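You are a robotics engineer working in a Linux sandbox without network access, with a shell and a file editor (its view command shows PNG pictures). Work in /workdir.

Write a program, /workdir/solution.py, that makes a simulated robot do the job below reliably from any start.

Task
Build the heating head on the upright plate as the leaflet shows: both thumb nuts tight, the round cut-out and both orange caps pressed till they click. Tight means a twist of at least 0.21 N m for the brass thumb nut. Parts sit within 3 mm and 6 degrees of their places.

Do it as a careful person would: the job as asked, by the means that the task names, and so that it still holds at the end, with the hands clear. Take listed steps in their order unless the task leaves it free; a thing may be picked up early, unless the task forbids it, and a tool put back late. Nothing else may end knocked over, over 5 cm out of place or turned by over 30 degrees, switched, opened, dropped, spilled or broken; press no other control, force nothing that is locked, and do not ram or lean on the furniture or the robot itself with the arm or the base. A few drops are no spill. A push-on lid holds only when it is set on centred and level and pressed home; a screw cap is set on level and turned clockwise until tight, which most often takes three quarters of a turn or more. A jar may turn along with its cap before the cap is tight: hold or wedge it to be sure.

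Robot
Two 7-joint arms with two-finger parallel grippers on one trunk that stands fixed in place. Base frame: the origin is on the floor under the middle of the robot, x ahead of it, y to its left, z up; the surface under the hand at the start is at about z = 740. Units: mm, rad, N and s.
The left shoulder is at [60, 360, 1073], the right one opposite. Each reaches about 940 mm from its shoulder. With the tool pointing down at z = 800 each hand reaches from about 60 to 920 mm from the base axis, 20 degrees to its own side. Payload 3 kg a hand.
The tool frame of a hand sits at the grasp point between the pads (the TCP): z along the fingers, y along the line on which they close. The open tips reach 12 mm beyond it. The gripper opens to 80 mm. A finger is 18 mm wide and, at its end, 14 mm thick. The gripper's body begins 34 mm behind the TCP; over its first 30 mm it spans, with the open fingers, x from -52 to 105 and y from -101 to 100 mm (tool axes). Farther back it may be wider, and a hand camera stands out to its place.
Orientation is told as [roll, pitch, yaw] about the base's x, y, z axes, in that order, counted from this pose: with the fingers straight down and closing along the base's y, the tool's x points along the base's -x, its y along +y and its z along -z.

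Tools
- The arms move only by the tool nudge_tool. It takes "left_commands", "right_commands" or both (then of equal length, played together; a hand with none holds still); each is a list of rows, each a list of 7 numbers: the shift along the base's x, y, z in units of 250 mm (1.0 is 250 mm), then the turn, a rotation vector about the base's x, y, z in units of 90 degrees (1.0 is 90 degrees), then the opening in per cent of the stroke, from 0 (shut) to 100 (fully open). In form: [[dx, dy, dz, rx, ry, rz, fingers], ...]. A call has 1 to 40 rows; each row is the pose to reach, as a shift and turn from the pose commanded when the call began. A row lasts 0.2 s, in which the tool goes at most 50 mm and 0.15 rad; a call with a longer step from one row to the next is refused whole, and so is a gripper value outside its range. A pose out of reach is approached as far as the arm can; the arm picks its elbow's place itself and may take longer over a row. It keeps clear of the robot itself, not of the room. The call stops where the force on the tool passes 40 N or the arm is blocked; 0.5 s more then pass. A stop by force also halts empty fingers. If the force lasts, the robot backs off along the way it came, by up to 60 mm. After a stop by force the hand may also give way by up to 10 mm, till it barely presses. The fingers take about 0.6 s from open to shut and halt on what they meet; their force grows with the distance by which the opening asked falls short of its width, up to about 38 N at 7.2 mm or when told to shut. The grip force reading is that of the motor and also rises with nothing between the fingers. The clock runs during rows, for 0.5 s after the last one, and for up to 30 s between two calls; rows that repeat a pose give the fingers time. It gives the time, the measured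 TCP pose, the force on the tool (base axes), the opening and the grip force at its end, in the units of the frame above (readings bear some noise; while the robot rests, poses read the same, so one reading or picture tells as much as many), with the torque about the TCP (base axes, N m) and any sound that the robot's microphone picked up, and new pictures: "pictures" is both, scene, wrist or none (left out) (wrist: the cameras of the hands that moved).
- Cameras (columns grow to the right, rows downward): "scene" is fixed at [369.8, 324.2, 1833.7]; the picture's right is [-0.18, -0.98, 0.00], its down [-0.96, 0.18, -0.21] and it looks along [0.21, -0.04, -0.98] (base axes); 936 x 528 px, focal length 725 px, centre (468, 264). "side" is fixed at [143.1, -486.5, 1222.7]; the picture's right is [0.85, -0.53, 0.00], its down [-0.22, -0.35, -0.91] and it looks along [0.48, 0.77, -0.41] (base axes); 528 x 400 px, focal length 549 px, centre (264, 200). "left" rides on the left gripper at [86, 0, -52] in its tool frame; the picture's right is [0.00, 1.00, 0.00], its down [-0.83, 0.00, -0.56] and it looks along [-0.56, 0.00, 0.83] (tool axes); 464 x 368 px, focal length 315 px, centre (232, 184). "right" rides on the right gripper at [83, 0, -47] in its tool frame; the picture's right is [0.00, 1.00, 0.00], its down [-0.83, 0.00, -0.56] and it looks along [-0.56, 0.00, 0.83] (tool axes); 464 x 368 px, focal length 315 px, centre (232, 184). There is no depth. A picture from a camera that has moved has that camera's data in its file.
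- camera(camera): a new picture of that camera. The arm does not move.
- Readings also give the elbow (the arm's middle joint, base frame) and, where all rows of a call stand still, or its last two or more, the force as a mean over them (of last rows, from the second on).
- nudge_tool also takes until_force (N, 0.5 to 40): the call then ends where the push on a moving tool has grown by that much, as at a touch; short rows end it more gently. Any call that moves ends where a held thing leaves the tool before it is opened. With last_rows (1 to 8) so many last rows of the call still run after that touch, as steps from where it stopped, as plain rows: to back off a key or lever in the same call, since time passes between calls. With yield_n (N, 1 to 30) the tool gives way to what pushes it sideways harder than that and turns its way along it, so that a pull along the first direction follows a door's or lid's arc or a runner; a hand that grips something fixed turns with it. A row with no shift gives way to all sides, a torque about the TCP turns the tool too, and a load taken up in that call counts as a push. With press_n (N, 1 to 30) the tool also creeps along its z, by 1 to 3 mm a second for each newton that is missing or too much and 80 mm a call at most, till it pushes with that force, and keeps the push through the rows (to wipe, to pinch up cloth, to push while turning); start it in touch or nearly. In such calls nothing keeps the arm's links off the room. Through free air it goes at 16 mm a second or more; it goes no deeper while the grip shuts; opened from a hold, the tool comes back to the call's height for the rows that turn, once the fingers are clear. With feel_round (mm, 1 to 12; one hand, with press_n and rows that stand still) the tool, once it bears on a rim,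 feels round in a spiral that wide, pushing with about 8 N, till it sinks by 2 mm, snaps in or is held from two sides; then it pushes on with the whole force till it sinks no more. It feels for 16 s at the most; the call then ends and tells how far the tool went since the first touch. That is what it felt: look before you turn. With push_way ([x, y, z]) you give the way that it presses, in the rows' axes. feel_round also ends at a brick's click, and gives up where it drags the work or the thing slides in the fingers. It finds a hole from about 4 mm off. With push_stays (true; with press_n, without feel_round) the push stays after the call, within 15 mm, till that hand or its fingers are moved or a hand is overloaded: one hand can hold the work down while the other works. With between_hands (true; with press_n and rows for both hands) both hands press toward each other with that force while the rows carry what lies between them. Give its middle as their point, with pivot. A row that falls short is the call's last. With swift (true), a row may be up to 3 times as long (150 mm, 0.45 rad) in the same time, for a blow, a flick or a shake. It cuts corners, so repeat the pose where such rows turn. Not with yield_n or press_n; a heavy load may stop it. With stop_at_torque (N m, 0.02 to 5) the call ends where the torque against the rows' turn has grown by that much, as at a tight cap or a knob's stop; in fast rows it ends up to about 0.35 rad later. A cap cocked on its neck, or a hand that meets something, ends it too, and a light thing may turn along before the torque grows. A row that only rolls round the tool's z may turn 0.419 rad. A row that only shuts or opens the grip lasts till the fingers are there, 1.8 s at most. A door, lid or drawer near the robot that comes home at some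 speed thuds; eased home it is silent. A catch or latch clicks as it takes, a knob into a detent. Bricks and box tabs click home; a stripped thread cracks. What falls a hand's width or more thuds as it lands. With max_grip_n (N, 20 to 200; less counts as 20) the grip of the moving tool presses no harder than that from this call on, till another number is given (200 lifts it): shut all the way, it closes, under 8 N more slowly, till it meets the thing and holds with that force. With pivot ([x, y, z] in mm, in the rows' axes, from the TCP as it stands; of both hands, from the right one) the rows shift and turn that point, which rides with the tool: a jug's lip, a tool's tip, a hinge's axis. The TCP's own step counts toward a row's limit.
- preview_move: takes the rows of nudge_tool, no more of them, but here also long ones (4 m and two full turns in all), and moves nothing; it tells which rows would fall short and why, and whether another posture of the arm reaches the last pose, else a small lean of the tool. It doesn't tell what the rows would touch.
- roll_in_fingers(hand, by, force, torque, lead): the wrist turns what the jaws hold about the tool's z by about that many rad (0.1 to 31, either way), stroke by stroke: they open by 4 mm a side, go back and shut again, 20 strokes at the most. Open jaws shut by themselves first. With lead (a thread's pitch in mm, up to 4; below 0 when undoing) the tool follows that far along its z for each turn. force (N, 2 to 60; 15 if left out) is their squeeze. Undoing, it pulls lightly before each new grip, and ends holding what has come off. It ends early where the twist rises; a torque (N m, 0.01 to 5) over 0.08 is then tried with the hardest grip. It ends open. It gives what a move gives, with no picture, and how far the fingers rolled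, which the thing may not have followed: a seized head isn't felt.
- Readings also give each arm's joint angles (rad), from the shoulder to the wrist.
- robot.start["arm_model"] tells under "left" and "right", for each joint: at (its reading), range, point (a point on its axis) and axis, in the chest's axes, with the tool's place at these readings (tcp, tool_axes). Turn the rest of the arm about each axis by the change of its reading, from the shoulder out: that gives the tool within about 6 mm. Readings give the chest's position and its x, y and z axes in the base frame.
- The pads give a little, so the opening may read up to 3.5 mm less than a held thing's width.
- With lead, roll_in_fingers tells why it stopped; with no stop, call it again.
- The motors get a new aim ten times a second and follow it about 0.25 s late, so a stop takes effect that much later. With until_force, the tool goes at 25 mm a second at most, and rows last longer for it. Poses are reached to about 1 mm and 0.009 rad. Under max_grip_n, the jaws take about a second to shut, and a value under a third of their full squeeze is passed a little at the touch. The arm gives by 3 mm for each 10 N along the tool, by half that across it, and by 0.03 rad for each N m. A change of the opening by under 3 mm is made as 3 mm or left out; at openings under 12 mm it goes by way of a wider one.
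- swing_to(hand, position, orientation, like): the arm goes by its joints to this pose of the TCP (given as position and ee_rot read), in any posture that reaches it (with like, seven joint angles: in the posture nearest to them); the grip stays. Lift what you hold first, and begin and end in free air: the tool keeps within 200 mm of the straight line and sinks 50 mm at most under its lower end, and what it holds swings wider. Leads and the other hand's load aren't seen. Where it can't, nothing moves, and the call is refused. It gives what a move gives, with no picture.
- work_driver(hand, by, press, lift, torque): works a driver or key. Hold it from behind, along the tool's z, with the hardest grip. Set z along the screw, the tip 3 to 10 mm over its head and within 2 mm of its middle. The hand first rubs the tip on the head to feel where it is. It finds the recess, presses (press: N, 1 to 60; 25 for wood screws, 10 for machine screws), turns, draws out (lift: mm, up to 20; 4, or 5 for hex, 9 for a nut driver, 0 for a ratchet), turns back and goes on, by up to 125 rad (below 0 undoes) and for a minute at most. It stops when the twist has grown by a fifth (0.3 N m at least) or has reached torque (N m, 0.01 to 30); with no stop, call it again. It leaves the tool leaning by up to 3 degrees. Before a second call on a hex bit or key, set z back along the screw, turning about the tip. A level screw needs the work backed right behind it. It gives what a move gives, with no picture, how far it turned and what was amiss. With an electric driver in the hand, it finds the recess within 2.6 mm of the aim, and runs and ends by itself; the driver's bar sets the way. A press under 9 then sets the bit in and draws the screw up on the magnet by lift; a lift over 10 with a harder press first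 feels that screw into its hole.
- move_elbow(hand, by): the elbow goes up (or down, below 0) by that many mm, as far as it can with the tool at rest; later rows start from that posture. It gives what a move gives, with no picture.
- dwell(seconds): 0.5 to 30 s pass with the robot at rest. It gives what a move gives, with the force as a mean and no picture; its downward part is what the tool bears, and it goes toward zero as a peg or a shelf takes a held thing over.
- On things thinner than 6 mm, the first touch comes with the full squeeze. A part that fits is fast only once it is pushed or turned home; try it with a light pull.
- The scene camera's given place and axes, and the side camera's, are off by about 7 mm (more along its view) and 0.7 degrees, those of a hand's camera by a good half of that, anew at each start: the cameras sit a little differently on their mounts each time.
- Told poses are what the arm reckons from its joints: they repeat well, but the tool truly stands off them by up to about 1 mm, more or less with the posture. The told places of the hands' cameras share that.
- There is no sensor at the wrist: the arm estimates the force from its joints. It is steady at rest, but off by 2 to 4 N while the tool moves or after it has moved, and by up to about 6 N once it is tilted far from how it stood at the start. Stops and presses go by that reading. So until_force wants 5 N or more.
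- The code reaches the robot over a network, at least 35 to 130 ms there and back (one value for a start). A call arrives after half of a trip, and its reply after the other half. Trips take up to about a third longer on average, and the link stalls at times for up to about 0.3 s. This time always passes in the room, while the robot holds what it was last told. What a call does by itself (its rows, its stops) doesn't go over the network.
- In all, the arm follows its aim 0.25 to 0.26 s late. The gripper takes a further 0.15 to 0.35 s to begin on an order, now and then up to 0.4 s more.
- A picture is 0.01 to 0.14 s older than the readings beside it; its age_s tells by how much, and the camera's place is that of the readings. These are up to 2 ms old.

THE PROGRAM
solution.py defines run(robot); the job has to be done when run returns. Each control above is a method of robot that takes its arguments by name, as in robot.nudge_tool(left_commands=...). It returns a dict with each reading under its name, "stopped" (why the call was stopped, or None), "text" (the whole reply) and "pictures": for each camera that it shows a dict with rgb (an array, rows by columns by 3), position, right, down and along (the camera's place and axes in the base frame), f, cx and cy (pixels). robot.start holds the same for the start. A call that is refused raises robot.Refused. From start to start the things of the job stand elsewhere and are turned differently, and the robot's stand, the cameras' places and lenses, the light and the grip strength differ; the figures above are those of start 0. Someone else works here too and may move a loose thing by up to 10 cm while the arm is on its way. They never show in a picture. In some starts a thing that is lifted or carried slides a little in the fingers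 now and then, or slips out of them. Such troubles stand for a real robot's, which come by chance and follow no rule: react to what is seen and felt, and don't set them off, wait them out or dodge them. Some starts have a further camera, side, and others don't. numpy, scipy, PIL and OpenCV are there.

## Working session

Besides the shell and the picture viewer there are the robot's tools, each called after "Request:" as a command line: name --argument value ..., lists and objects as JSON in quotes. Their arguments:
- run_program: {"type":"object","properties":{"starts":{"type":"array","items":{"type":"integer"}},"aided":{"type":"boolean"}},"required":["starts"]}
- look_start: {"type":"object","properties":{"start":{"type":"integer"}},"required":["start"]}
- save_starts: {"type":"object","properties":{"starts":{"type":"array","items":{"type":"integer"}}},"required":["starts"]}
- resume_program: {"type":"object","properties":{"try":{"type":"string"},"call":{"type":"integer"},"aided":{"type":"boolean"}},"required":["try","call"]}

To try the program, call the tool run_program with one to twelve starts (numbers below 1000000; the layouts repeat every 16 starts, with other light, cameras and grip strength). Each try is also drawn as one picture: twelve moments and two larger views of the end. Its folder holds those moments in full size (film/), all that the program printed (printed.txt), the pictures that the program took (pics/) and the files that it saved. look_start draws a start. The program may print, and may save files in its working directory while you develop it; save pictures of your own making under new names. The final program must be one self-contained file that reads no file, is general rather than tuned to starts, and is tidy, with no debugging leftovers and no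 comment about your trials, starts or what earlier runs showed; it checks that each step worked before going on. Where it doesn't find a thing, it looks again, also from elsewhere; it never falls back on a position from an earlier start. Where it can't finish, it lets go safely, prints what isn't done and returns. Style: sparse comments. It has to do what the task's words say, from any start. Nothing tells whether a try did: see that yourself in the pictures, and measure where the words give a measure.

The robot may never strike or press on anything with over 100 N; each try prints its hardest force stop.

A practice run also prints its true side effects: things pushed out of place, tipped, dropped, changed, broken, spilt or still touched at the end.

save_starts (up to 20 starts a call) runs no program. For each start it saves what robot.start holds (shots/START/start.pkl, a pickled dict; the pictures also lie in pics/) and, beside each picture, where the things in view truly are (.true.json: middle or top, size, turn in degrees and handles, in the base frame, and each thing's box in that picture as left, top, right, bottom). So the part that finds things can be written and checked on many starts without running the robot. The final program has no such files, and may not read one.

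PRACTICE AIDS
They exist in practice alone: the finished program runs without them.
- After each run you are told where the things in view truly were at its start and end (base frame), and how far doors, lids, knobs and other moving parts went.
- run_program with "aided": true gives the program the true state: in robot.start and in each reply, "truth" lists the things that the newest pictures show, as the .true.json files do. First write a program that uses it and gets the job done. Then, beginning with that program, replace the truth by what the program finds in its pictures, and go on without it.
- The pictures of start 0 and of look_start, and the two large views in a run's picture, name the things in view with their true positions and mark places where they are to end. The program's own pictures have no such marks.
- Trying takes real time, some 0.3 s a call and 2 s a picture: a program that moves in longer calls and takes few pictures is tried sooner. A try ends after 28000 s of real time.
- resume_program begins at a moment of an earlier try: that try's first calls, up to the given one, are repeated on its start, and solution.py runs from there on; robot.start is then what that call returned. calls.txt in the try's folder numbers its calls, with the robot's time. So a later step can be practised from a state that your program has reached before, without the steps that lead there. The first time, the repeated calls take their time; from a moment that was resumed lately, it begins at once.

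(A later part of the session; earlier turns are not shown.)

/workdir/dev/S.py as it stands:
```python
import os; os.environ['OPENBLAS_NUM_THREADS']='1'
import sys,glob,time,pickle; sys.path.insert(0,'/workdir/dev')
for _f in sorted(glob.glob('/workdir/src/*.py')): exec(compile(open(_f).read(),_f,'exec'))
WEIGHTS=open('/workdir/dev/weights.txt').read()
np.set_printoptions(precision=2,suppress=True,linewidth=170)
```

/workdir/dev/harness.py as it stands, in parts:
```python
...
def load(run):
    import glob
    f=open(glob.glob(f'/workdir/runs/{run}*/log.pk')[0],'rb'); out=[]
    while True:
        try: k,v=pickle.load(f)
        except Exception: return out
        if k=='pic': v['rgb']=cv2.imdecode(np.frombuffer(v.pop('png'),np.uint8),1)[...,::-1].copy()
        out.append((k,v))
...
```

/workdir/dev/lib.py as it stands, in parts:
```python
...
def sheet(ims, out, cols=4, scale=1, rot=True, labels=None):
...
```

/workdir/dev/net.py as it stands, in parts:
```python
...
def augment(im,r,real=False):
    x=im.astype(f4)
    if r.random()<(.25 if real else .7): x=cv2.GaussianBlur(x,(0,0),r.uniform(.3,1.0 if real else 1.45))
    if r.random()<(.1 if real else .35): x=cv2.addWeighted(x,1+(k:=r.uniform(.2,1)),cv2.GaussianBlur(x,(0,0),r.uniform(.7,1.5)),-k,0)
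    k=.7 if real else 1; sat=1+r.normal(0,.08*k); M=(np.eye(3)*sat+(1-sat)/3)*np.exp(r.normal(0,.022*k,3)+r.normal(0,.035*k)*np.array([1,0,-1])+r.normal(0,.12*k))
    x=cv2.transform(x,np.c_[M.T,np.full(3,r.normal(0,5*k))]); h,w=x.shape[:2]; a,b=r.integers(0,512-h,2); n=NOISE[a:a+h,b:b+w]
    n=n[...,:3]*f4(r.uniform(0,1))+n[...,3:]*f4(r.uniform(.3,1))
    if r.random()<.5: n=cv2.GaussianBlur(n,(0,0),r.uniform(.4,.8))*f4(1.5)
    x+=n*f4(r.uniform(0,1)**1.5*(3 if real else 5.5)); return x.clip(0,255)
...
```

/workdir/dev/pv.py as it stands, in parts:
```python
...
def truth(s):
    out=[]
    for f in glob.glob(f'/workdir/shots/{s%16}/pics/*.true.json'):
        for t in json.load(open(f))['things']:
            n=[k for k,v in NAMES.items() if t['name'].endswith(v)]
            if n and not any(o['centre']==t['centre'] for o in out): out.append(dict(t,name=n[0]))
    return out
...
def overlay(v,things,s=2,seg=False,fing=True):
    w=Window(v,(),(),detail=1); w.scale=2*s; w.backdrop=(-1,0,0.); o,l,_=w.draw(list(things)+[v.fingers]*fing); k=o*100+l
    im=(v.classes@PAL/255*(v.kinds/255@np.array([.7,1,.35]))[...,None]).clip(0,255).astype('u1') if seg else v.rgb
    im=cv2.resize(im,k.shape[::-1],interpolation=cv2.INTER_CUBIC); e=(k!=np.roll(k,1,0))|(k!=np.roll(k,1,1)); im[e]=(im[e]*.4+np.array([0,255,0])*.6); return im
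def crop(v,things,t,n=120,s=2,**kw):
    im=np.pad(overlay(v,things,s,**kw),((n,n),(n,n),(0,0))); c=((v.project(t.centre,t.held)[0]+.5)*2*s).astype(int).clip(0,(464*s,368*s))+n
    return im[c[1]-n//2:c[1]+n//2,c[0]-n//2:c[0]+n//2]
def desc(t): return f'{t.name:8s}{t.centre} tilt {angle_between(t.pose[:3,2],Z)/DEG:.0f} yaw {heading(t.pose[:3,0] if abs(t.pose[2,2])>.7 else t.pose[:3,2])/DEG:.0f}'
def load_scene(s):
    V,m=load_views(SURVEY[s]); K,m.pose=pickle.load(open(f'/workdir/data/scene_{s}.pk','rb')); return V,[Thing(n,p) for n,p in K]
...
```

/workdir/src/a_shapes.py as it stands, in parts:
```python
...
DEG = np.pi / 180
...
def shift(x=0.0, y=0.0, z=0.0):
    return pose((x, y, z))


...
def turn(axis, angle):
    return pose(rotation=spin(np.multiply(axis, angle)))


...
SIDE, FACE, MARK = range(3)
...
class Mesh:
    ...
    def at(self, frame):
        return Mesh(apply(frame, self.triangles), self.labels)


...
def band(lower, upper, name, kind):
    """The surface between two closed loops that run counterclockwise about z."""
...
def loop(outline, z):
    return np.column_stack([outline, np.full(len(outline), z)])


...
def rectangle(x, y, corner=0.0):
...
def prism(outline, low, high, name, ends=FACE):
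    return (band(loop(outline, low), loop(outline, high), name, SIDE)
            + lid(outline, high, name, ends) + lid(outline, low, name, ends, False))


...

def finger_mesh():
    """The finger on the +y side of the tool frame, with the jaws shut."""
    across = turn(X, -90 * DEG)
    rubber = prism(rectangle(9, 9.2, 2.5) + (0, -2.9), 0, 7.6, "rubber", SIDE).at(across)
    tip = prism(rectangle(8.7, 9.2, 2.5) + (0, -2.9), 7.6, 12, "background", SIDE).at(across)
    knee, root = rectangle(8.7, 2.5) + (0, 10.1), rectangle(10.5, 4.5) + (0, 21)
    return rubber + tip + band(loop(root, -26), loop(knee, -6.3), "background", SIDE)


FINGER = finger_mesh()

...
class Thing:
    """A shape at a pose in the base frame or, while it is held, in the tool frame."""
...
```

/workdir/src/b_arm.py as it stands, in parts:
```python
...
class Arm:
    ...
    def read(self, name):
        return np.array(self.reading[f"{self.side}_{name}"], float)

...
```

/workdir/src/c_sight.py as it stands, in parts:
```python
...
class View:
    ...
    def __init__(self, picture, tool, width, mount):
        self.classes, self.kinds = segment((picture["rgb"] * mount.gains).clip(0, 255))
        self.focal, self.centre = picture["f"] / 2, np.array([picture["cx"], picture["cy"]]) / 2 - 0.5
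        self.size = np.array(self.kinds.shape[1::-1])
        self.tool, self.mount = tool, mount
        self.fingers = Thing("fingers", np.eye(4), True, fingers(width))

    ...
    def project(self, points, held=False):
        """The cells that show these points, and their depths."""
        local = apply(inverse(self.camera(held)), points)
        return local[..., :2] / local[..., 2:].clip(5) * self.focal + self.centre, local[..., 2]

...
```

```bash
cd /workdir && cat src/d_plan.py; cat dev/mech2.py; cat dev/lib.py dev/show.py dev/lg dev/seg.py
```

```text
# ---------------------------------------------------------------- free space

CORNER, CELLS = np.array([150, -400]), np.array([950, 1500])
PITCH_RANGE = (-31 * DEG, 50 * DEG)


def surface(low, high, spacing):
    """Points over the faces of a box."""
    ticks = [np.linspace(a, b, int(np.ceil((b - a) / spacing)) + 1) for a, b in zip(low, high)]
    grid = np.stack(np.meshgrid(*ticks), -1).reshape(-1, 3)
    return grid[((grid == low) | (grid == high)).any(1)]


def finger_points(width, slack):
    """What the fingers sweep as they shut on a thing of that width, from `slack` further out."""
    inner, outer = width / 2, width / 2 + slack
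    one = [surface((-9, inner, -6), (9, outer + 14, TIP), 3)]
    one += [surface((-10.5, inner + 0.3 * back, -back), (10.5, outer + min(26, 11 + 0.6 * back), -back), 4)
            for back in range(10, 36, 4)]
    return np.vstack([np.vstack(one), np.vstack(one) * (1, -1, 1)])


BODY = np.vstack([surface((-18, -101, -50), (18, 101, -34), 7), surface((-24, -101, -92), (24, 101, -56), 9),
                  surface((-53, -19, -80), (-24, 19, -42), 8), surface((24, -9, -72), (88, 9, -54), 8),
                  apply(pose((86, 0, -52)) @ turn(Y, -34 * DEG), surface((-12, -13, -23), (12, 13, 2), 7))])
BOWL = np.array([(np.cos(2.4 * i) * np.sin(a), np.sin(2.4 * i) * np.sin(a), -np.cos(a))
                 for i, a in enumerate(np.arccos(np.linspace(1, 0, 45)))])


def link_points(kinematics, joints):
    """The underside of the wrist and the forearm, as a chain of balls."""
    tools, axes, points = kinematics.forward(joints)
    along, forearm, hinge, wrist = tools[:, :3, 2], axes[:, 4], axes[:, 5], points[:, 5]
    neck = tools[:, :3, 3] - 207 * along
    balls = [(neck + 80 * along, 46), (neck + 40 * along, 50), (neck, 54), ((neck + wrist) / 2, 54), (wrist, 55),
             (wrist + 40 * hinge, 55), (wrist + 80 * hinge, 52), (wrist + 75 * hinge + 60 * forearm, 40)]
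    balls += [(wrist + back * forearm + 30 * hinge, 65) for back in (130, 190, 250)]
    return np.hstack([centre[:, None] + radius * BOWL for centre, radius in balls])


class Terrain:
    """The height of all that stands about. A hand that is clear of it is also clear further up."""

    def __init__(self, things, clutter=TABLE):
        points = np.vstack([np.zeros((0, 3, 3)), *[thing.mesh.triangles for thing in things]])
        depth = 1e4 / (points[..., 2:] - 600)
        _, near = rasterize(np.dstack([(points[..., 1::-1] - CORNER[::-1]) * depth, depth]), 1, (0, 0), CELLS[::-1])
        self.maps = {0: np.maximum(600 + 1e4 * near, clutter).astype(np.float32)}

    def heights(self, points, margin=0):
        if margin not in self.maps:
            disc = np.hypot(*np.indices((2 * margin + 1,) * 2) - margin) < margin + 0.4
            self.maps[margin] = cv2.dilate(self.maps[0], disc.astype(np.uint8))
        cells = (points[..., :2] - CORNER + 0.5).astype(int).clip(0, CELLS - 1)
        return self.maps[margin][cells[..., 0], cells[..., 1]]

    def sink(self, points, margin):
        return (self.heights(points, margin) - points[..., 2]).max(-1)

    def lift(self, tools, points, margin):
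        """How far each tool pose has to rise for these points of it to be clear."""
        return self.sink(points @ tools[:, :3, :3].transpose(0, 2, 1) + tools[:, None, :3, 3], margin)

    def hand_lift(self, tools, width, slack, margin, headroom=1.0):
        return np.maximum(self.lift(tools, finger_points(width, slack), margin) + headroom,
                          self.lift(tools, BODY, margin + 3) + margin + 1)

    def arm_lift(self, kinematics, joints):
        return self.sink(link_points(kinematics, joints), 14) + 6


def raised(tools, lifts):
    result = np.array(tools)
    result[..., 2, 3] += lifts
    return result


def first_fit(tools, costs, terrain, kinematics):
    """The number of the cheapest tool pose that the arm takes with ease and with its links clear."""
    best, order = (np.inf, None), np.argsort(costs)[:np.isfinite(costs).sum()]
    for first in range(0, min(len(order), 1500), 60):
        batch = order[first:first + 60]
        if costs[batch[0]] >= best[0]:
            break
        joints, room = kinematics.solve(tools[batch])
        total = costs[batch] + 10 * (0.35 - room).clip(0)
        total[(room < 0.08) | (terrain.arm_lift(kinematics, joints) > 0)] = np.inf
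        if total.min() < best[0]:
            best = total.min(), batch[total.argmin()]
    return best


# ---------------------------------------------------------------- grasps

@dataclass
class Hold:
    """How a part is held: all in its own frame."""
    width: float
    zone: tuple
    tips: float
    across: np.ndarray = None
    centre: tuple = (0, 0)
    slides: tuple = (0, -3, 3, -6, 6)
    lean: float = 11 * DEG


LONG = {"across": X, "slides": (0, -10, 10, -22, 22, -35, 35, -46, 46, -56, 56)}
HOLDS = {
    "element": Hold(42, (66, 118), 102, Y, slides=(0,), lean=42 * DEG),
    "link": Hold(13, (22, 36.5), 26, lean=21 * DEG), "sensor": Hold(13, (30, 42), 32, lean=21 * DEG),
    "bead": Hold(15, (0.7, 12.3), 3), "spacer": Hold(16, (0.7, 17.3), 6),
    "shield": Hold(53, (0, 12), 1.5, **LONG), "pad": Hold(44, (0, 10), 1.5, **LONG),
    "flange": Hold(50, (0, 10), 1.5, **LONG),
    "tag": Hold(15.5, (1, 9), 1.5, Y, (-28.5, 0)), "washer": Hold(16, (0, 1.8), -1, slides=(0, -3, 3)),
    "nut": Hold(28, (5.7, 14.3), 7), "cutout": Hold(16, (0.8, 16), 5), "bush": Hold(15, (8, 18.3), 9.5),
    "cap": Hold(13, (0, 14), 3),
}
CLEARANCES = ((5.0, 3, 0.0), (3.5, 2, 1.0), (2.0, 1, 3.0))


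@dataclass
class Grasp:
    tool: np.ndarray
    opening: float
    cost: float


def overhang(tools):
    """How far the pads reach below the TCP."""
    return 9 * np.abs(tools[:, 2, 0]) - TIP * tools[:, 2, 2]


def righting_pitch(name, in_hand):
    """The hand's pitch at which a part that is held like this stands upright."""
    axis = in_hand[..., :3, 2]
    if name in EITHER_WAY_UP:
        axis = axis * np.where(axis[..., 2:] > 0, -1, 1)
    return np.arctan2(axis[..., 0], -axis[..., 2])


def grasp_candidates(thing):
    """Tool poses round a part, with what each costs by its awkwardness alone."""
    hold, axis = HOLDS[thing.name], thing.pose[:3, 2]
    across = np.cross(Z, axis) if hold.across is None else thing.pose[:3, :3] @ hold.across
    free = hold.across is None and abs(axis[2]) > 0.98
    yaws = np.arange(0, 360, 10) * DEG if free else heading(across) + np.add.outer((-90, 90), (0, -8, 8)).ravel() * DEG
    pitches = np.array((0, -10, 10, -20, 20, -30, 30, 40, 50)) * DEG
    rolls = np.array((0, -7, 7, -14, 14)) * DEG
    yaw, pitch, roll, slide = (a.ravel() for a in np.meshgrid(yaws, pitches, rolls, hold.slides))
    tools = np.tile(np.eye(4), (len(yaw), 1, 1))
    tools[:, :3, :3] = Rotation.from_euler("ZXY", np.column_stack([yaw, roll, pitch])).as_matrix() @ DOWN[:3, :3]
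    closing = tools[:, :3, 1]
    skew = np.arcsin(np.abs(closing @ axis).clip(0, 1)) if hold.across is None else np.arccos(
        np.abs(closing @ across).clip(0, 1))
    low, high = hold.zone
    line = apply(thing.pose, [(*hold.centre, z) for z in np.linspace(max(low, high - 18), high, 15)])
    way = thing.pose[:3, 1] if hold.across is X else np.column_stack([np.cos(yaw), np.sin(yaw), 0 * yaw])
    sideways = way * slide[:, None]
    tips = apply(thing.pose, (*hold.centre, hold.tips))[2] if axis[2] > 0.9 else line[:, 2].min() - 5
    tools[:, :3, 3] = line.mean(0) + sideways - (TIP - 2 if thing.name == "washer" else 3) * tools[:, :3, 2]
    tools[:, 2, 3] = tips + overhang(tools)
    lines = line + (sideways[:, None] if hold.across is X else np.zeros((len(yaw), 1, 1)))
    costs = 14 * skew + 1.5 * np.abs(pitch) + 3 * np.abs(roll) + np.abs(slide) * (0.06 if hold.across is X else 0.25)
    keep = skew < 16 * DEG
    return tools[keep], lines[keep], costs[keep], np.abs(slide[keep])


def regrasp_costs(thing, tools, slides):
    """What it costs that a part cannot go straight to its place from these grasps."""
    hold = HOLDS[thing.name]
    in_hand = np.linalg.inv(tools) @ thing.pose
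    pitch = righting_pitch(thing.name, in_hand)
    rest = pitch.clip(*PITCH_RANGE)
    up = np.column_stack([np.sin(rest), 0 * rest, -np.cos(rest)])
    foot = in_hand[:, :3, :3] @ (*hold.centre, 0) + in_hand[:, :3, 3]
    fall = (foot * up).sum(1) + 9 * np.abs(up[:, 0]) - TIP * up[:, 2] + 1
    fall = fall.clip(0) * (np.abs(pitch - rest) < 1) * (thing.name not in EITHER_WAY_UP)
    return ((np.abs(pitch) > hold.lean) | (slides > 25)) * (3 + 12 * np.abs(pitch - rest) + 0.6 * fall)


def plan_grasp(thing, terrain, kinematics, shunned=()):
    """The best way to take a part from a terrain that leaves it out; None if there is no room."""
    hold = HOLDS[thing.name]
    tools, lines, costs, slides = grasp_candidates(thing)
    for tool in shunned:
        costs += 3 * (np.abs(tools[:, :3, 1] @ tool[:3, 1]) > 0.93)
    length = min(hold.zone[1] - hold.zone[0], 18)
    headroom, best = (-0.5 if thing.name == "washer" else 1.0), None
    order = np.argsort(costs)
    for batch in np.array_split(order, 1 + len(order) // 300):
        for slack, margin, penalty in CLEARANCES:
            if best and costs[batch[0]] + penalty >= best.cost:
                break
            lifts = terrain.lift(tools[batch], finger_points(hold.width, slack)[::5], margin) + headroom
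            near = batch[lifts < (16 if thing.pose[2, 2] < 0.9 else hold.zone[1] - hold.tips)]
            if not len(near):
                continue
            poses = raised(tools[near], terrain.hand_lift(tools[near], hold.width, slack, margin, headroom).clip(0))
            local = (lines[near] - poses[:, None, :3, 3]) @ poses[:, :3, :3]
            share = ((np.abs(local[..., 0]) < 8) & (local[..., 2] > -6) & (local[..., 2] < TIP)).mean(1)
            total = costs[near] + penalty + regrasp_costs(thing, poses, slides[near])
            total += 5 * (1 - share * length / min(0.85 * length, 9)).clip(0)
            total[share * length < min(0.7 * length, 3.5)] = np.inf
            cost, index = first_fit(poses, total, terrain, kinematics)
            if index is not None and (not best or cost < best.cost):
                best = Grasp(poses[index], min(hold.width + 2 * slack, FULL_OPENING), cost)
    return best


def plan_release(name, in_hand, goals, terrain, kinematics, most, costs=0.0):
    """The best tool pose that brings a held part to one of these poses, or at most `most` above it."""
    tools, best = np.asarray(goals) @ inverse(in_hand), None
    for slack, margin, penalty in ((3.0, 2, 0.0), (2.0, 1, 1.0)):
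        lifts = terrain.hand_lift(tools, HOLDS[name].width, slack, margin, 0.3).clip(0)
        total = np.where(lifts <= most, costs + penalty + 0.15 * lifts, np.inf)
        cost, index = first_fit(raised(tools, lifts), total, terrain, kinematics)
        if index is not None and (not best or cost < best.cost):
            best = Grasp(raised(tools[index], lifts[index]), HOLDS[name].width + 2 * slack, cost)
    return best


def plan_route(start, joints, end, terrain, kinematics, opening, load):
    """Waypoints that rise, cross over and come down; they turn the wrist the way it can go."""
    path = kinematics.forward(np.linspace(joints, kinematics.solve(end)[0][0], 25))[0]
    path[:, :3, 3] += np.linspace(start[:3, 3] - path[0, :3, 3], end[:3, 3] - path[-1, :3, 3], len(path))
    path[0], path[-1] = start, end
    steps = np.array([gap(a, b) for a, b in zip(path, path[1:])]).sum(0)
    margin = 3 if steps[0] < 10 and steps[1] < 0.1 else 14
    dense = np.array([blend(a, b, share) for a, b in zip(path, path[1:]) for share in (0, 0.33, 0.67)])
    points = np.vstack([finger_points(opening, 0)[::3], BODY, load])
    lifts = np.maximum(terrain.lift(dense, points, margin) + margin,
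                       terrain.arm_lift(kinematics, kinematics.solve(path)[0]).repeat(3)[:-3] + 4)
    height = max(start[2, 3], end[2, 3], (dense[:, 2, 3] + lifts).max())
    count = int(np.clip(max(steps[0] / 36, steps[1] / 0.12) + 2, 2, len(path)))
    across = [blend(path[int(i)], path[min(int(i) + 1, len(path) - 1)], i % 1)
              for i in np.linspace(0, len(path) - 1, count)]
    return [raised(tool, height - tool[2, 3]) for tool in across] + [end]
import os; os.environ['OPENBLAS_NUM_THREADS']='1'
import sys,time,pickle; sys.path.insert(0,'/workdir/dev')
from harness import Proxy
exec(''.join(open(f'/workdir/src/{n}.py').read() for n in('a_shapes','b_arm','d_plan')))
class Thing:
    def __init__(s,name,pose): s.name,s.pose=name,pose
    @property
    def mesh(s): return MESHES[s.name].at(s.pose)
def at(n,x,y,z=740,yaw=0): return Thing(n,shift(x,y,z)@turn(Z,yaw*DEG))
def lying(n,x,y,yaw,r,h): return Thing(n,shift(x,y,740+r)@turn(Z,yaw*DEG)@turn(Y,90*DEG)@shift(z=-h/2))
P=shift(655.2,300.1,853.7)
W=dict(plate=Thing('plate',P),holder=at('holder',655,300),rack=at('rack',602,525),board=at('board',602,75),leaflet=at('leaflet',803,339.5,yaw=-4.3),
 element=Thing('element',P@shift(z=-61)),link=Thing('link',P@shift(0,37,-22)),sensor=Thing('sensor',P@shift(0,-37,-30)),
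 bead1=at('bead',684,158),bead2=at('bead',655,-139),spacer1=at('spacer',642,156,748),spacer2=at('spacer',758,261),shield=at('shield',722,548,yaw=-1),pad=at('pad',571,252,yaw=5),flange=at('flange',744,29,yaw=-50),
 tag=Thing('tag',shift(605,83,748)@turn(Z,-12*DEG)@shift(15)),washer=at('washer',632,38,748),nut1=at('nut',507,-10),nut2=at('nut',434,221),bush1=at('bush',574,503,766),bush2=at('bush',574,463,766),
 cutout=lying('cutout',566.8,674.5,11,8,17),cap1=lying('cap',714,417,-75,6.5,16),cap2=lying('cap',661,462,81,6.5,16))
SEAT=dict(bead1=(19,0),bead2=(-19,0),spacer1=(56,0),spacer2=(-56,0),shield=(0,8),pad=(0,20),flange=(0,30),tag=(56,40),washer=(-56,40),nut1=(56,42),nut2=(-56,42),cutout=(0,38),bush1=(19,32),bush2=(-19,32),cap1=(19,51),cap2=(-19,51))
def seat(k): return P@shift(0,*SEAT[k])
def terrain(*skip): return Terrain([t for k,t in W.items() if k not in skip],740)
def kin(start): return Kinematics(start['arm_model']['left'],pose(start['chest position'],np.transpose(start['chest axes'])))
K=kin(pickle.load(open('/workdir/shots/0/start.pkl','rb')))
def ypr(T): return np.round(Rotation.from_matrix(T[:3,:3]@DOWN[:3,:3]).as_euler('ZXY',degrees=True)[[0,2,1]])
def setup(robot,done=()):
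    global R,A,B
    R=Proxy(robot); A=Arm(R,'left'); B=Arm(R,'right')
    for k in done: W[k].pose=seat(k)
    return R,A,B
def snap(tag=''): R.note('pic',tag); R.camera(camera='left')
def up(d,**kw): return A.move(shift(z=d)@A.aim,**kw)
def go(T,te,load=np.zeros((0,3))):
    way=plan_route(A.aim,A.joints,T,te,K,A.opening,load); s=A.move(*way[:-1]); q=K.solve(T)[0][0]
    if abs(q[2]-A.joints[2])>.45:
        U=raised(A.aim,30); q=K.solve(U)[0][0]; R.note('swing',q,A.joints); A.call('swing_to',position=U[:3,3].tolist(),orientation=Rotation.from_matrix(U[:3,:3]@DOWN[:3,:3]).as_euler('xyz').tolist(),like=q.tolist()); R.note('after',A.joints)
    if A.move(T,step=25)=='off course': A.move(T)
def pick(k,force=200):
    t=W[k]; te=terrain(k); g=plan_grasp(t,te,K); R.note('grasp',k,g.tool[:3,3],ypr(g.tool),g.opening,g.cost); A.opening=g.opening
    go(shift(z=30)@g.tool,terrain()); snap('above'); A.move(shift(z=4)@g.tool,step=10); A.move(g.tool,step=2,until_force=6); A.grip(0,max_grip_n=force); H=inverse(A.aim)@t.pose; up(25,step=8); snap('lifted'); return H
def load_of(k,H): return apply(H,MESHES[W[k].name].triangles.reshape(-1,3)[::3])
def over(k,H,h=12,top=None):
    t=W[k]; n=t.name; te=terrain(k); S=seat(k)
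    angs=[0] if n=='tag' else [0,180] if HOLDS[n].across is not None else np.arange(0,360,5.)+ypr(inverse(H))[0]
    goals=[S@turn(Z,a*DEG) for a in angs]; yaw=np.array([ypr(g@inverse(H))[0] for g in goals])
    g=plan_release(n,H,goals,te,K,45,np.abs(np.abs(yaw)-70)/60+(yaw>0)*.3)
    drop=(g.tool@H)[2,3]-S[2,3]; R.note('release',k,g.tool[:3,3],ypr(g.tool),g.opening,g.cost,'drop',drop)
    top=top or (912 if n in('bead','shield','pad','flange','bush','cap') else 901 if n!='cutout' else 893)
    go(raised(g.tool,top+h-(g.tool@H)[2,3]-(10 if n=='shield' else 0)),te,load_of(k,H)); snap('over'); return g
def place(k,H):
    g=over(k,H); s=A.move(shift(z=-1.5)@g.tool,step=4,until_force=6); R.note('short',A.position[2]-g.tool[2,3]); snap('down')
    if A.position[2]-g.tool[2,3]>3:
        A.play([A.aim]*4,press_n=6,feel_round=4,push_way=[0,0,-1]); R.note('short',A.position[2]-g.tool[2,3]); snap('felt')
        if A.position[2]-g.tool[2,3]>1: A.move(raised(A.aim,g.tool[2,3]-A.aim[2,3]),step=4,until_force=6)
    A.grip(g.opening); W[k].pose=seat(k); up(45,step=12); snap('left')
def set_down(k,H,xy,yaw=0):
    t=W[k]; te=terrain(k); p=float(np.clip(righting_pitch(t.name,H),*PITCH_RANGE)); T=tool_pose((0,0,0),yaw*DEG,p); F=T@H; pts=apply(F,MESHES[t.name].triangles.reshape(-1,3))
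    T[:3,3]=(xy[0]-F[0,3],xy[1]-F[1,3],max(740-pts[:,2].min(),741+overhang(T[None])[0])); R.note('set down',k,T[:3,3],ypr(T),'fall',T[2,3]+pts[:,2].min()-740)
    go(shift(z=15)@T,te,load_of(k,H)); snap('over'); A.move(shift(z=-1)@T,step=3,until_force=6); A.grip(HOLDS[t.name].width+8); up(45,step=10); snap('left')
    t.pose=shift(*xy,740)@turn(Z,heading((T@H)[:3,0]) if HOLDS[t.name].across is not None else 0)
if __name__=='__main__':
    for k in SEAT:
        t0=time.time(); te=terrain(k); t1=time.time(); g=plan_grasp(W[k],te,K); t2=time.time()
        print(k,f'{t1-t0:.2f} {t2-t1:.2f}',g and (np.round(g.tool[:3,3]-W[k].pose[:3,3],1),ypr(g.tool),g.opening,round(g.cost,2)))
        W[k].pose=seat(k)
def about(T,c,a,dz=0): return shift(*c[:2],dz)@turn(Z,a)@shift(*-np.array(c[:2]))@T
def stroke(c,angle,dz=0,step=.35,**kw):
    n=int(np.ceil(abs(angle)/step)); T=A.aim; return A.play([about(T,c,angle*(i+1)/n,dz*(i+1)/n) for i in range(n)],**kw)
def tq(): return A.read('wrist_torque')[2]

def yawof(T):
    y=np.arctan2(-T[0,1],T[1,1]); return y-2*np.pi if y>2.2 else y
def sounds(): return [l for l in A.reading['text'].split('\n') if 'sound' in l or 'click' in l]
import os, sys, time, pickle
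import numpy as np, cv2
from scipy.spatial.transform import Rotation as Rot
R0 = np.diag([-1.0, 1.0, -1.0])
def toolR(rpy): return Rot.from_euler('xyz', rpy).as_matrix() @ R0
CAM = np.array([86.5, 0, -51.0])
ALONG = np.array([-0.562, 0, 0.827])
LOG = []
class Arm:
    def __init__(s, robot, side):
        s.r, s.side = robot, side
        s.p = np.array(robot.start[side+'_position']); s.R = toolR(robot.start[side+'_ee_rot']); s.g = robot.start[side+'_width']/0.8
        s.o = robot.start
    def go(s, p=None, R=None, g=None, hold=0, step=45, verbose=False, **kw):
        p = s.p if p is None else np.array(p, float); R = s.R if R is None else R; g = s.g if g is None else g
        d = p - s.p; rv = Rot.from_matrix(R @ s.R.T).as_rotvec()
        n = int(max(1, np.ceil(np.linalg.norm(d)/step), np.ceil(np.linalg.norm(rv)/0.14)))
        rows = [list(d*(i/n)/250) + list(rv*(i/n)/(np.pi/2)) + [g] for i in list(range(1, n+1))+[n]*hold]
        t=time.time()
        o = s.r.nudge_tool(**{s.side+'_commands': rows}, **kw)
        s.p, s.R, s.g, s.o = p, R, g, o
        if o['stopped'] or np.linalg.norm(o[s.side+'_position']-p)>2.5 or Rot.from_matrix(toolR(o[s.side+'_ee_rot'])@R.T).magnitude()>.02:
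            print('  resync', np.round(p), o[s.side+'_position'], o['text'][:150].split('\nt:')[0] if not o['text'].startswith('t:') else '')
            s.p = np.array(o[s.side+'_position']); s.R = toolR(o[s.side+'_ee_rot'])
        if o['stopped'] or verbose:
            print(np.round(p,1), o[s.side+'_position'], o[s.side+'_ee_rot'], o[s.side+'_wrist_force'], o[s.side+'_width'], o['stopped'], o['t'], len(rows), round(time.time()-t,2))
        return o
    def snap(s, name):
        t=time.time()
        o = s.r.camera(camera=s.side)
        pic = dict(o['pictures'][s.side])
        ok, png = cv2.imencode('.png', pic.pop('rgb')[..., ::-1]); pic['png'] = png.tobytes()
        pic.update(name=name, side=s.side, cmd=(s.p.copy(), s.R.copy()), reading={k:v for k,v in o.items() if k not in('pictures','text')}, last={k:v for k,v in s.o.items() if k not in('pictures','text')})
        LOG.append(pic)
        return time.time()-t
    def view(s, target, dist, yaw, tilt=0.0):
        R = Rot.from_euler('z', np.radians(yaw)).as_matrix() @ toolR([0, np.radians(tilt), 0])
        return np.array(target, float) - R @ (ALONG*dist + CAM), R
    def hop(s, p, R, z=960):
        if np.linalg.norm(p[:2]-s.p[:2]) > 5 or not np.allclose(R, s.R, atol=.05):
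            if s.p[2] < z: s.go([s.p[0], s.p[1], z])
            a = Rot.from_matrix(s.R @ R0).as_euler('ZYX')[0]; b = Rot.from_matrix(R @ R0).as_euler('ZYX')[0]
            if a > 2.1: a -= 2*np.pi
            if b > 2.1: b -= 2*np.pi
            if abs(a-b) > 2.5: s.go(None, toolR([0, 0, (a+b)/2]))
            s.go([p[0], p[1], max(z, p[2])], R)
        return s.go(p, R, hold=1)
def dump(): pickle.dump(LOG, open('log.pkl', 'wb'))
def load(run):
    L = pickle.load(open(f'/workdir/runs/{run}/log.pkl', 'rb'))
    for p in L: p['rgb'] = cv2.imdecode(np.frombuffer(p['png'], np.uint8), 1)[..., ::-1].copy()
    return L
def sheet(ims, out, cols=4, scale=1, rot=True, labels=None):
    ims = [cv2.resize(np.ascontiguousarray(i[::-1, ::-1] if rot else i), None, fx=scale, fy=scale, interpolation=cv2.INTER_CUBIC) for i in ims]
    h = max(i.shape[0] for i in ims); w = max(i.shape[1] for i in ims)
    M = np.zeros((h*((len(ims)+cols-1)//cols), w*min(cols, len(ims)), 3), np.uint8)
    for k, i in enumerate(ims):
        if labels: cv2.putText(i, str(labels[k]), (3, i.shape[0]-5), 0, .45, (255, 0, 255), 1, cv2.LINE_AA)
        M[k//cols*h:k//cols*h+i.shape[0], k%cols*w:k%cols*w+i.shape[1]] = i
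    cv2.imwrite(out, M[..., ::-1])
import sys; sys.path.insert(0,'/workdir/dev')
from harness import *
from lib import sheet
P=pics(sys.argv[1]); 
if len(sys.argv)>2: P=[p for p in P if eval(sys.argv[2],dict(n=p['n']))]
sc=float(sys.argv[3]) if len(sys.argv)>3 else .66
crop=len(sys.argv)>4
sheet([p['rgb'][140:,112:352] if crop and p['side']=='left' else p['rgb'] if p['side'] in('left','right') else p['rgb'][::-1,::-1] for p in P],'/workdir/v/a.png',cols=int(1860/((240 if crop else 464)*sc)),scale=sc,labels=[p['n'] for p in P])
#!/bin/bash
# lg RUN FROM TO : compact call log
awk -v a=${2:-0} -v b=${3:-99999} '{ if ($1 ~ /^[0-9]+$/) n=$1; if (n>=a && n<=b) print }' /workdir/runs/$1*/calls.log | grep -v -e " camera " -e "# pic" | sed -e 's/stopped in row [0-9]* (left hand): the force on the tool changed.*/TOUCH/' -e 's/stops so far: [0-9]*, the hardest at [0-9]* N//' -e 's/ rot([^)]*)//' -e 's/until_force/uf/' -e 's/ t=[0-9]* l / /' | cut -c1-${W:-200}
import sys; sys.path.insert(0,'/workdir/dev')
from net import *
from synth import PAL
from lib import sheet, load
from harness import pics
def paint(P,rgb):
    p,k=predict(P,rgb); c=(p@PAL)*(k@np.array([.7,1,.35])*(1-p[...,[0,1,20,21]].sum(-1))+p[...,[0,1,20,21]].sum(-1))[...,None]
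    return cv2.resize(c.astype('u1'),None,fx=2,fy=2)
if __name__=='__main__':
    P=pickle.load(open(sys.argv[1],'rb')); ims=eval(sys.argv[2]); sc=float(sys.argv[3]) if len(sys.argv)>3 else .66
    out=[]
    for p in ims: out+=[p['rgb'],paint(P,p['rgb'])]
    sheet(out,'../v/a.png',cols=int(1860/464/sc)//2*2,scale=sc)
```

View /workdir/start0/pics/000_scene.png

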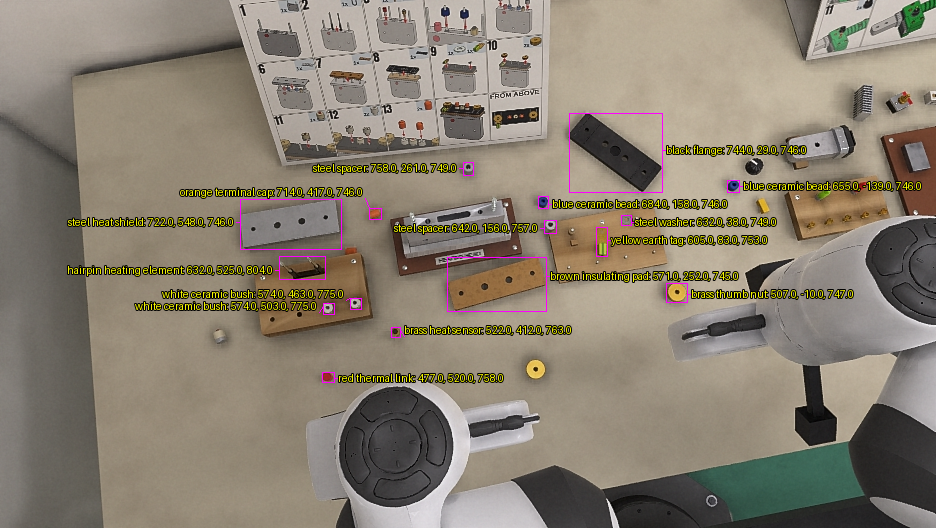

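```bash
cd /workdir/dev && ls -la *.pkl *.log 2>/dev/null; tail -3 *.log 2>/dev/null
python3 - <<'E'
import re
s=open('net.py').read()
s=s.replace("np.exp(r.normal(0,.022*k,3)+r.normal(0,.035*k)*np.array([1,0,-1])+r.normal(0,.12*k))","np.exp(r.normal(0,.012,3)+r.normal(0,.015)*np.array([1,0,-1])+r.normal(0,.10*k))")
open('net.py','w').write(s)
s=open('../src/a_shapes.py').read()
a=s.index('def finger_mesh'); b=s.index('FINGER = finger_mesh()')
s=s[:a]+'''def finger_mesh():
    """The finger on the +y side of the tool frame, with the jaws shut."""
    outline = rectangle(8.4, 8) + (0, -2.3)
    end = prism(outline, 0.2, 9.6, "rubber", SIDE) + prism(outline, 9.6, 14, "background", SIDE)
    knee, root = rectangle(8.4, 3.65) + (0, 11.85), rectangle(10.5, 5) + (0, 22.7)
    return end.at(turn(X, -90 * DEG)) + band(loop(root, -26), loop(knee, -5.7), "background", SIDE)


'''+s[b:]
open('../src/a_shapes.py','w').write(s)
s=open('../src/c_sight.py').read()
s=s.replace("self.tool, self.mount = tool, mount\n","self.tool, self.width, self.mount = tool, width, mount\n")
open('../src/c_sight.py','w').write(s)
E
nohup python3 net.py "out='n2.pkl',minutes=45,lr=0.002,batch=12,start='n1.pkl',seed=5" > n2.log 2>&1 &
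```

```text
-rw-r--r-- 1 agent agent 442623 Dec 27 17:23 n1.pkl
-rw-r--r-- 1 agent agent 442623 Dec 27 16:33 t0.002.pkl
-rw-r--r-- 1 agent agent 442623 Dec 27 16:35 t0.003.pkl
-rw-r--r-- 1 agent agent 442623 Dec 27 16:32 t0.006.pkl
-rw-r--r-- 1 agent agent 442623 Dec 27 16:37 t0.008.pkl
```

```bash
cd /workdir/dev && cat > t5.py <<'E'
from pv import *
ims=[]
for s in (17,28):
    V,K=load_scene(s)
    for v in V[20:24]: ims.append(overlay(v,[],2)[500:])
sheet(ims,'../v/a.png',cols=2)
E
python3 t5.py
```

```text
(no output)
```

View /workdir/v/a.png

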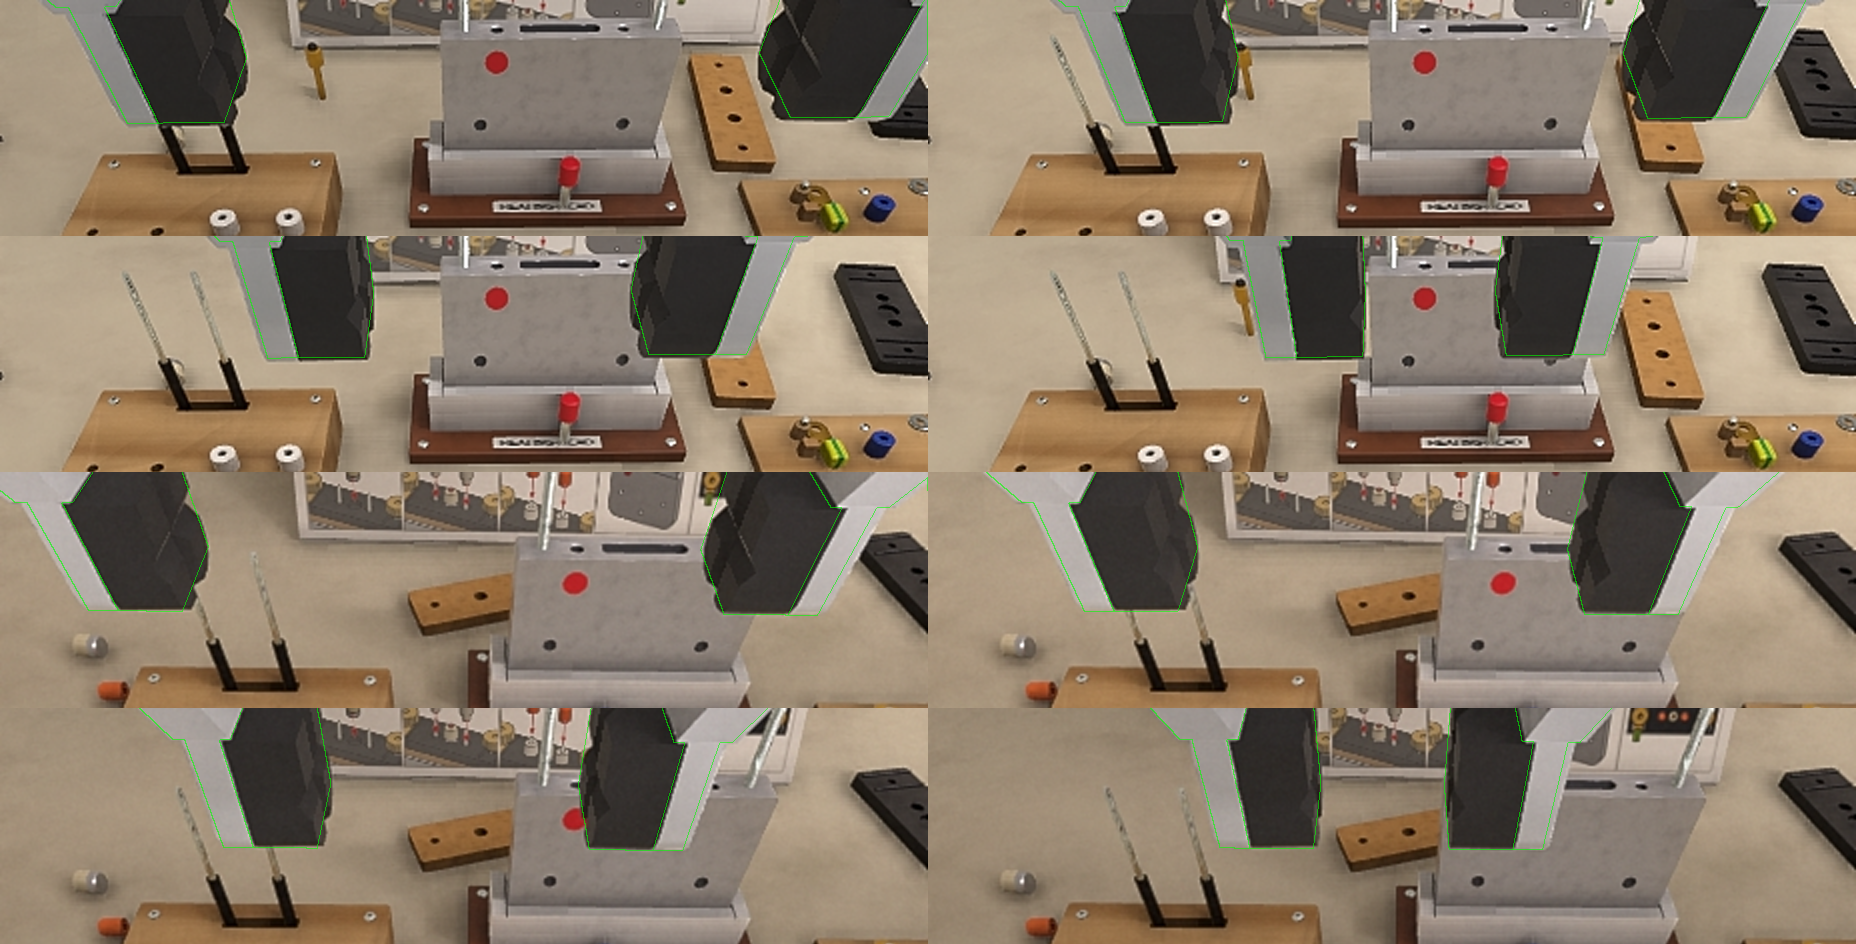

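```bash
cd /workdir/dev && cat > t6.py <<'E'
from pv import *
# t6 "[(s,(x,y,z)),...]" : crops round points, 6 nearest views
ims=[];L=[]
for s,c in eval(sys.argv[1]):
    V,K=load_scene(s); V=V[:20]; t=Thing('bead',shift(*c)@shift(z=-6.5))
    def d(v):
        p,z=v.project(t.centre); return z if (p>8).all() and (p<v.size-8).all() and not(p[1]>130 and abs(abs(p[0]-116)-70)<25) else 1e9
    for v in sorted(V,key=d)[:5]:
        ims+=[crop(v,K,t,180,3)]; L+=[s]
sheet(ims,'../v/a.png',cols=10,labels=L)
E
python3 - <<'E'
from pv import *
for s in (18,20,21,22,23,24,25,27):
    K,_=pickle.load(open(f'/workdir/data/scene_{s}.pk','rb'))
    print(s,[ (t['name'],t['centre'],t['tilt']) for t in truth(s) if t['name'] in('tag','washer','nut')],[desc(Thing(n,p)) for n,p in K if n in('tag','washer','nut')])
E
```

```text
18 [('tag', [559.0, 36.0, 753.0], 0), ('washer', [536.0, 80.0, 749.0], 0), ('nut', [783.0, -2.0, 747.0], 0)] ['nut     [782.65  -2.07 747.32] tilt 0 yaw -148', 'tag     [558.47  35.69 752.96] tilt 0 yaw 11', 'washer  [536.04  79.47 749.04] tilt 0 yaw 17']
20 [('tag', [559.0, 97.0, 753.0], 0), ('washer', [565.0, 22.0, 749.0], 0), ('nut', [468.0, 167.0, 747.0], 0)] ['nut     [467.52 167.22 747.18] tilt 0 yaw 20', 'tag     [559.31  96.9  752.95] tilt 0 yaw -7', 'washer  [565.12  21.82 749.06] tilt 0 yaw -2']
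21 [('tag', [654.0, 113.0, 758.0], 51), ('washer', [665.0, 77.0, 749.0], 0), ('nut', [731.0, -45.0, 747.0], 0)] ['nut     [732.12 -44.55 747.39] tilt 0 yaw 124', 'nut     [723.3  138.89 747.37] tilt 0 yaw -7', 'washer  [665.9   77.15 749.08] tilt 0 yaw -18']
22 [('tag', [552.0, 263.0, 757.0], 50), ('washer', [546.0, 187.0, 749.0], 0), ('nut', [632.0, 106.0, 747.0], 0)] ['nut     [632.29 105.57 747.24] tilt 0 yaw 170', 'nut     [506.56  36.37 747.37] tilt 0 yaw 31', 'washer  [546.08 186.92 748.88] tilt 0 yaw -25']
23 [('tag', [600.0, 133.0, 753.0], 0), ('washer', [619.0, 72.0, 754.0], 49), ('nut', [786.0, 363.0, 747.0], 0)] ['nut     [786.68 364.06 747.35] tilt 0 yaw -105', 'nut     [739.56 194.82 747.18] tilt 0 yaw 17', 'tag     [599.45 132.91 752.96] tilt 0 yaw -0']
24 [('tag', [646.0, 217.0, 760.0], 18), ('washer', [666.0, 139.0, 749.0], 0), ('nut', [864.0, 123.0, 747.0], 0)] ['nut     [864.58 123.59 747.18] tilt 0 yaw 159', 'nut     [742.16 225.97 747.32] tilt 0 yaw -3', 'tag     [646.87 216.96 758.48] tilt 49 yaw -89', 'washer  [666.51 139.29 749.12] tilt 0 yaw -12']
25 [('tag', [550.0, 174.0, 761.0], 21), ('washer', [583.0, 104.0, 749.0], 0), ('nut', [474.0, 308.0, 747.0], 0)] ['nut     [475.42 308.41 747.21] tilt 0 yaw 164', 'nut     [304.47 158.56 747.07] tilt 0 yaw 1', 'tag     [552.56 173.16 759.49] tilt 39 yaw 4', 'washer  [584.99 104.03 749.17] tilt 0 yaw -16']
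27 [('tag', [571.0, 211.0, 753.0], 0), ('washer', [549.0, 171.0, 749.0], 0), ('nut', [360.0, 309.0, 747.0], 0)] ['nut     [358.79 308.49 747.45] tilt 0 yaw -56', 'nut     [631.57 -30.95 747.38] tilt 0 yaw 43', 'tag     [569.73 210.4  752.99] tilt 0 yaw 6', 'washer  [547.12 169.42 748.99] tilt 0 yaw -24']
```

```bash
cd /workdir/dev && python3 t6.py "[(21,(654,113,758)),(22,(552,263,757)),(23,(619,72,754)),(24,(646,217,760)),(25,(550,174,761)),(26,[t['centre'] for t in truth(26) if t['name']=='tag'][0]),(28,[t['centre'] for t in truth(28) if t['name']=='tag'][0]),(17,[t['centre'] for t in truth(17) if t['name']=='tag'][0])]"
```

```text
(no output)
```

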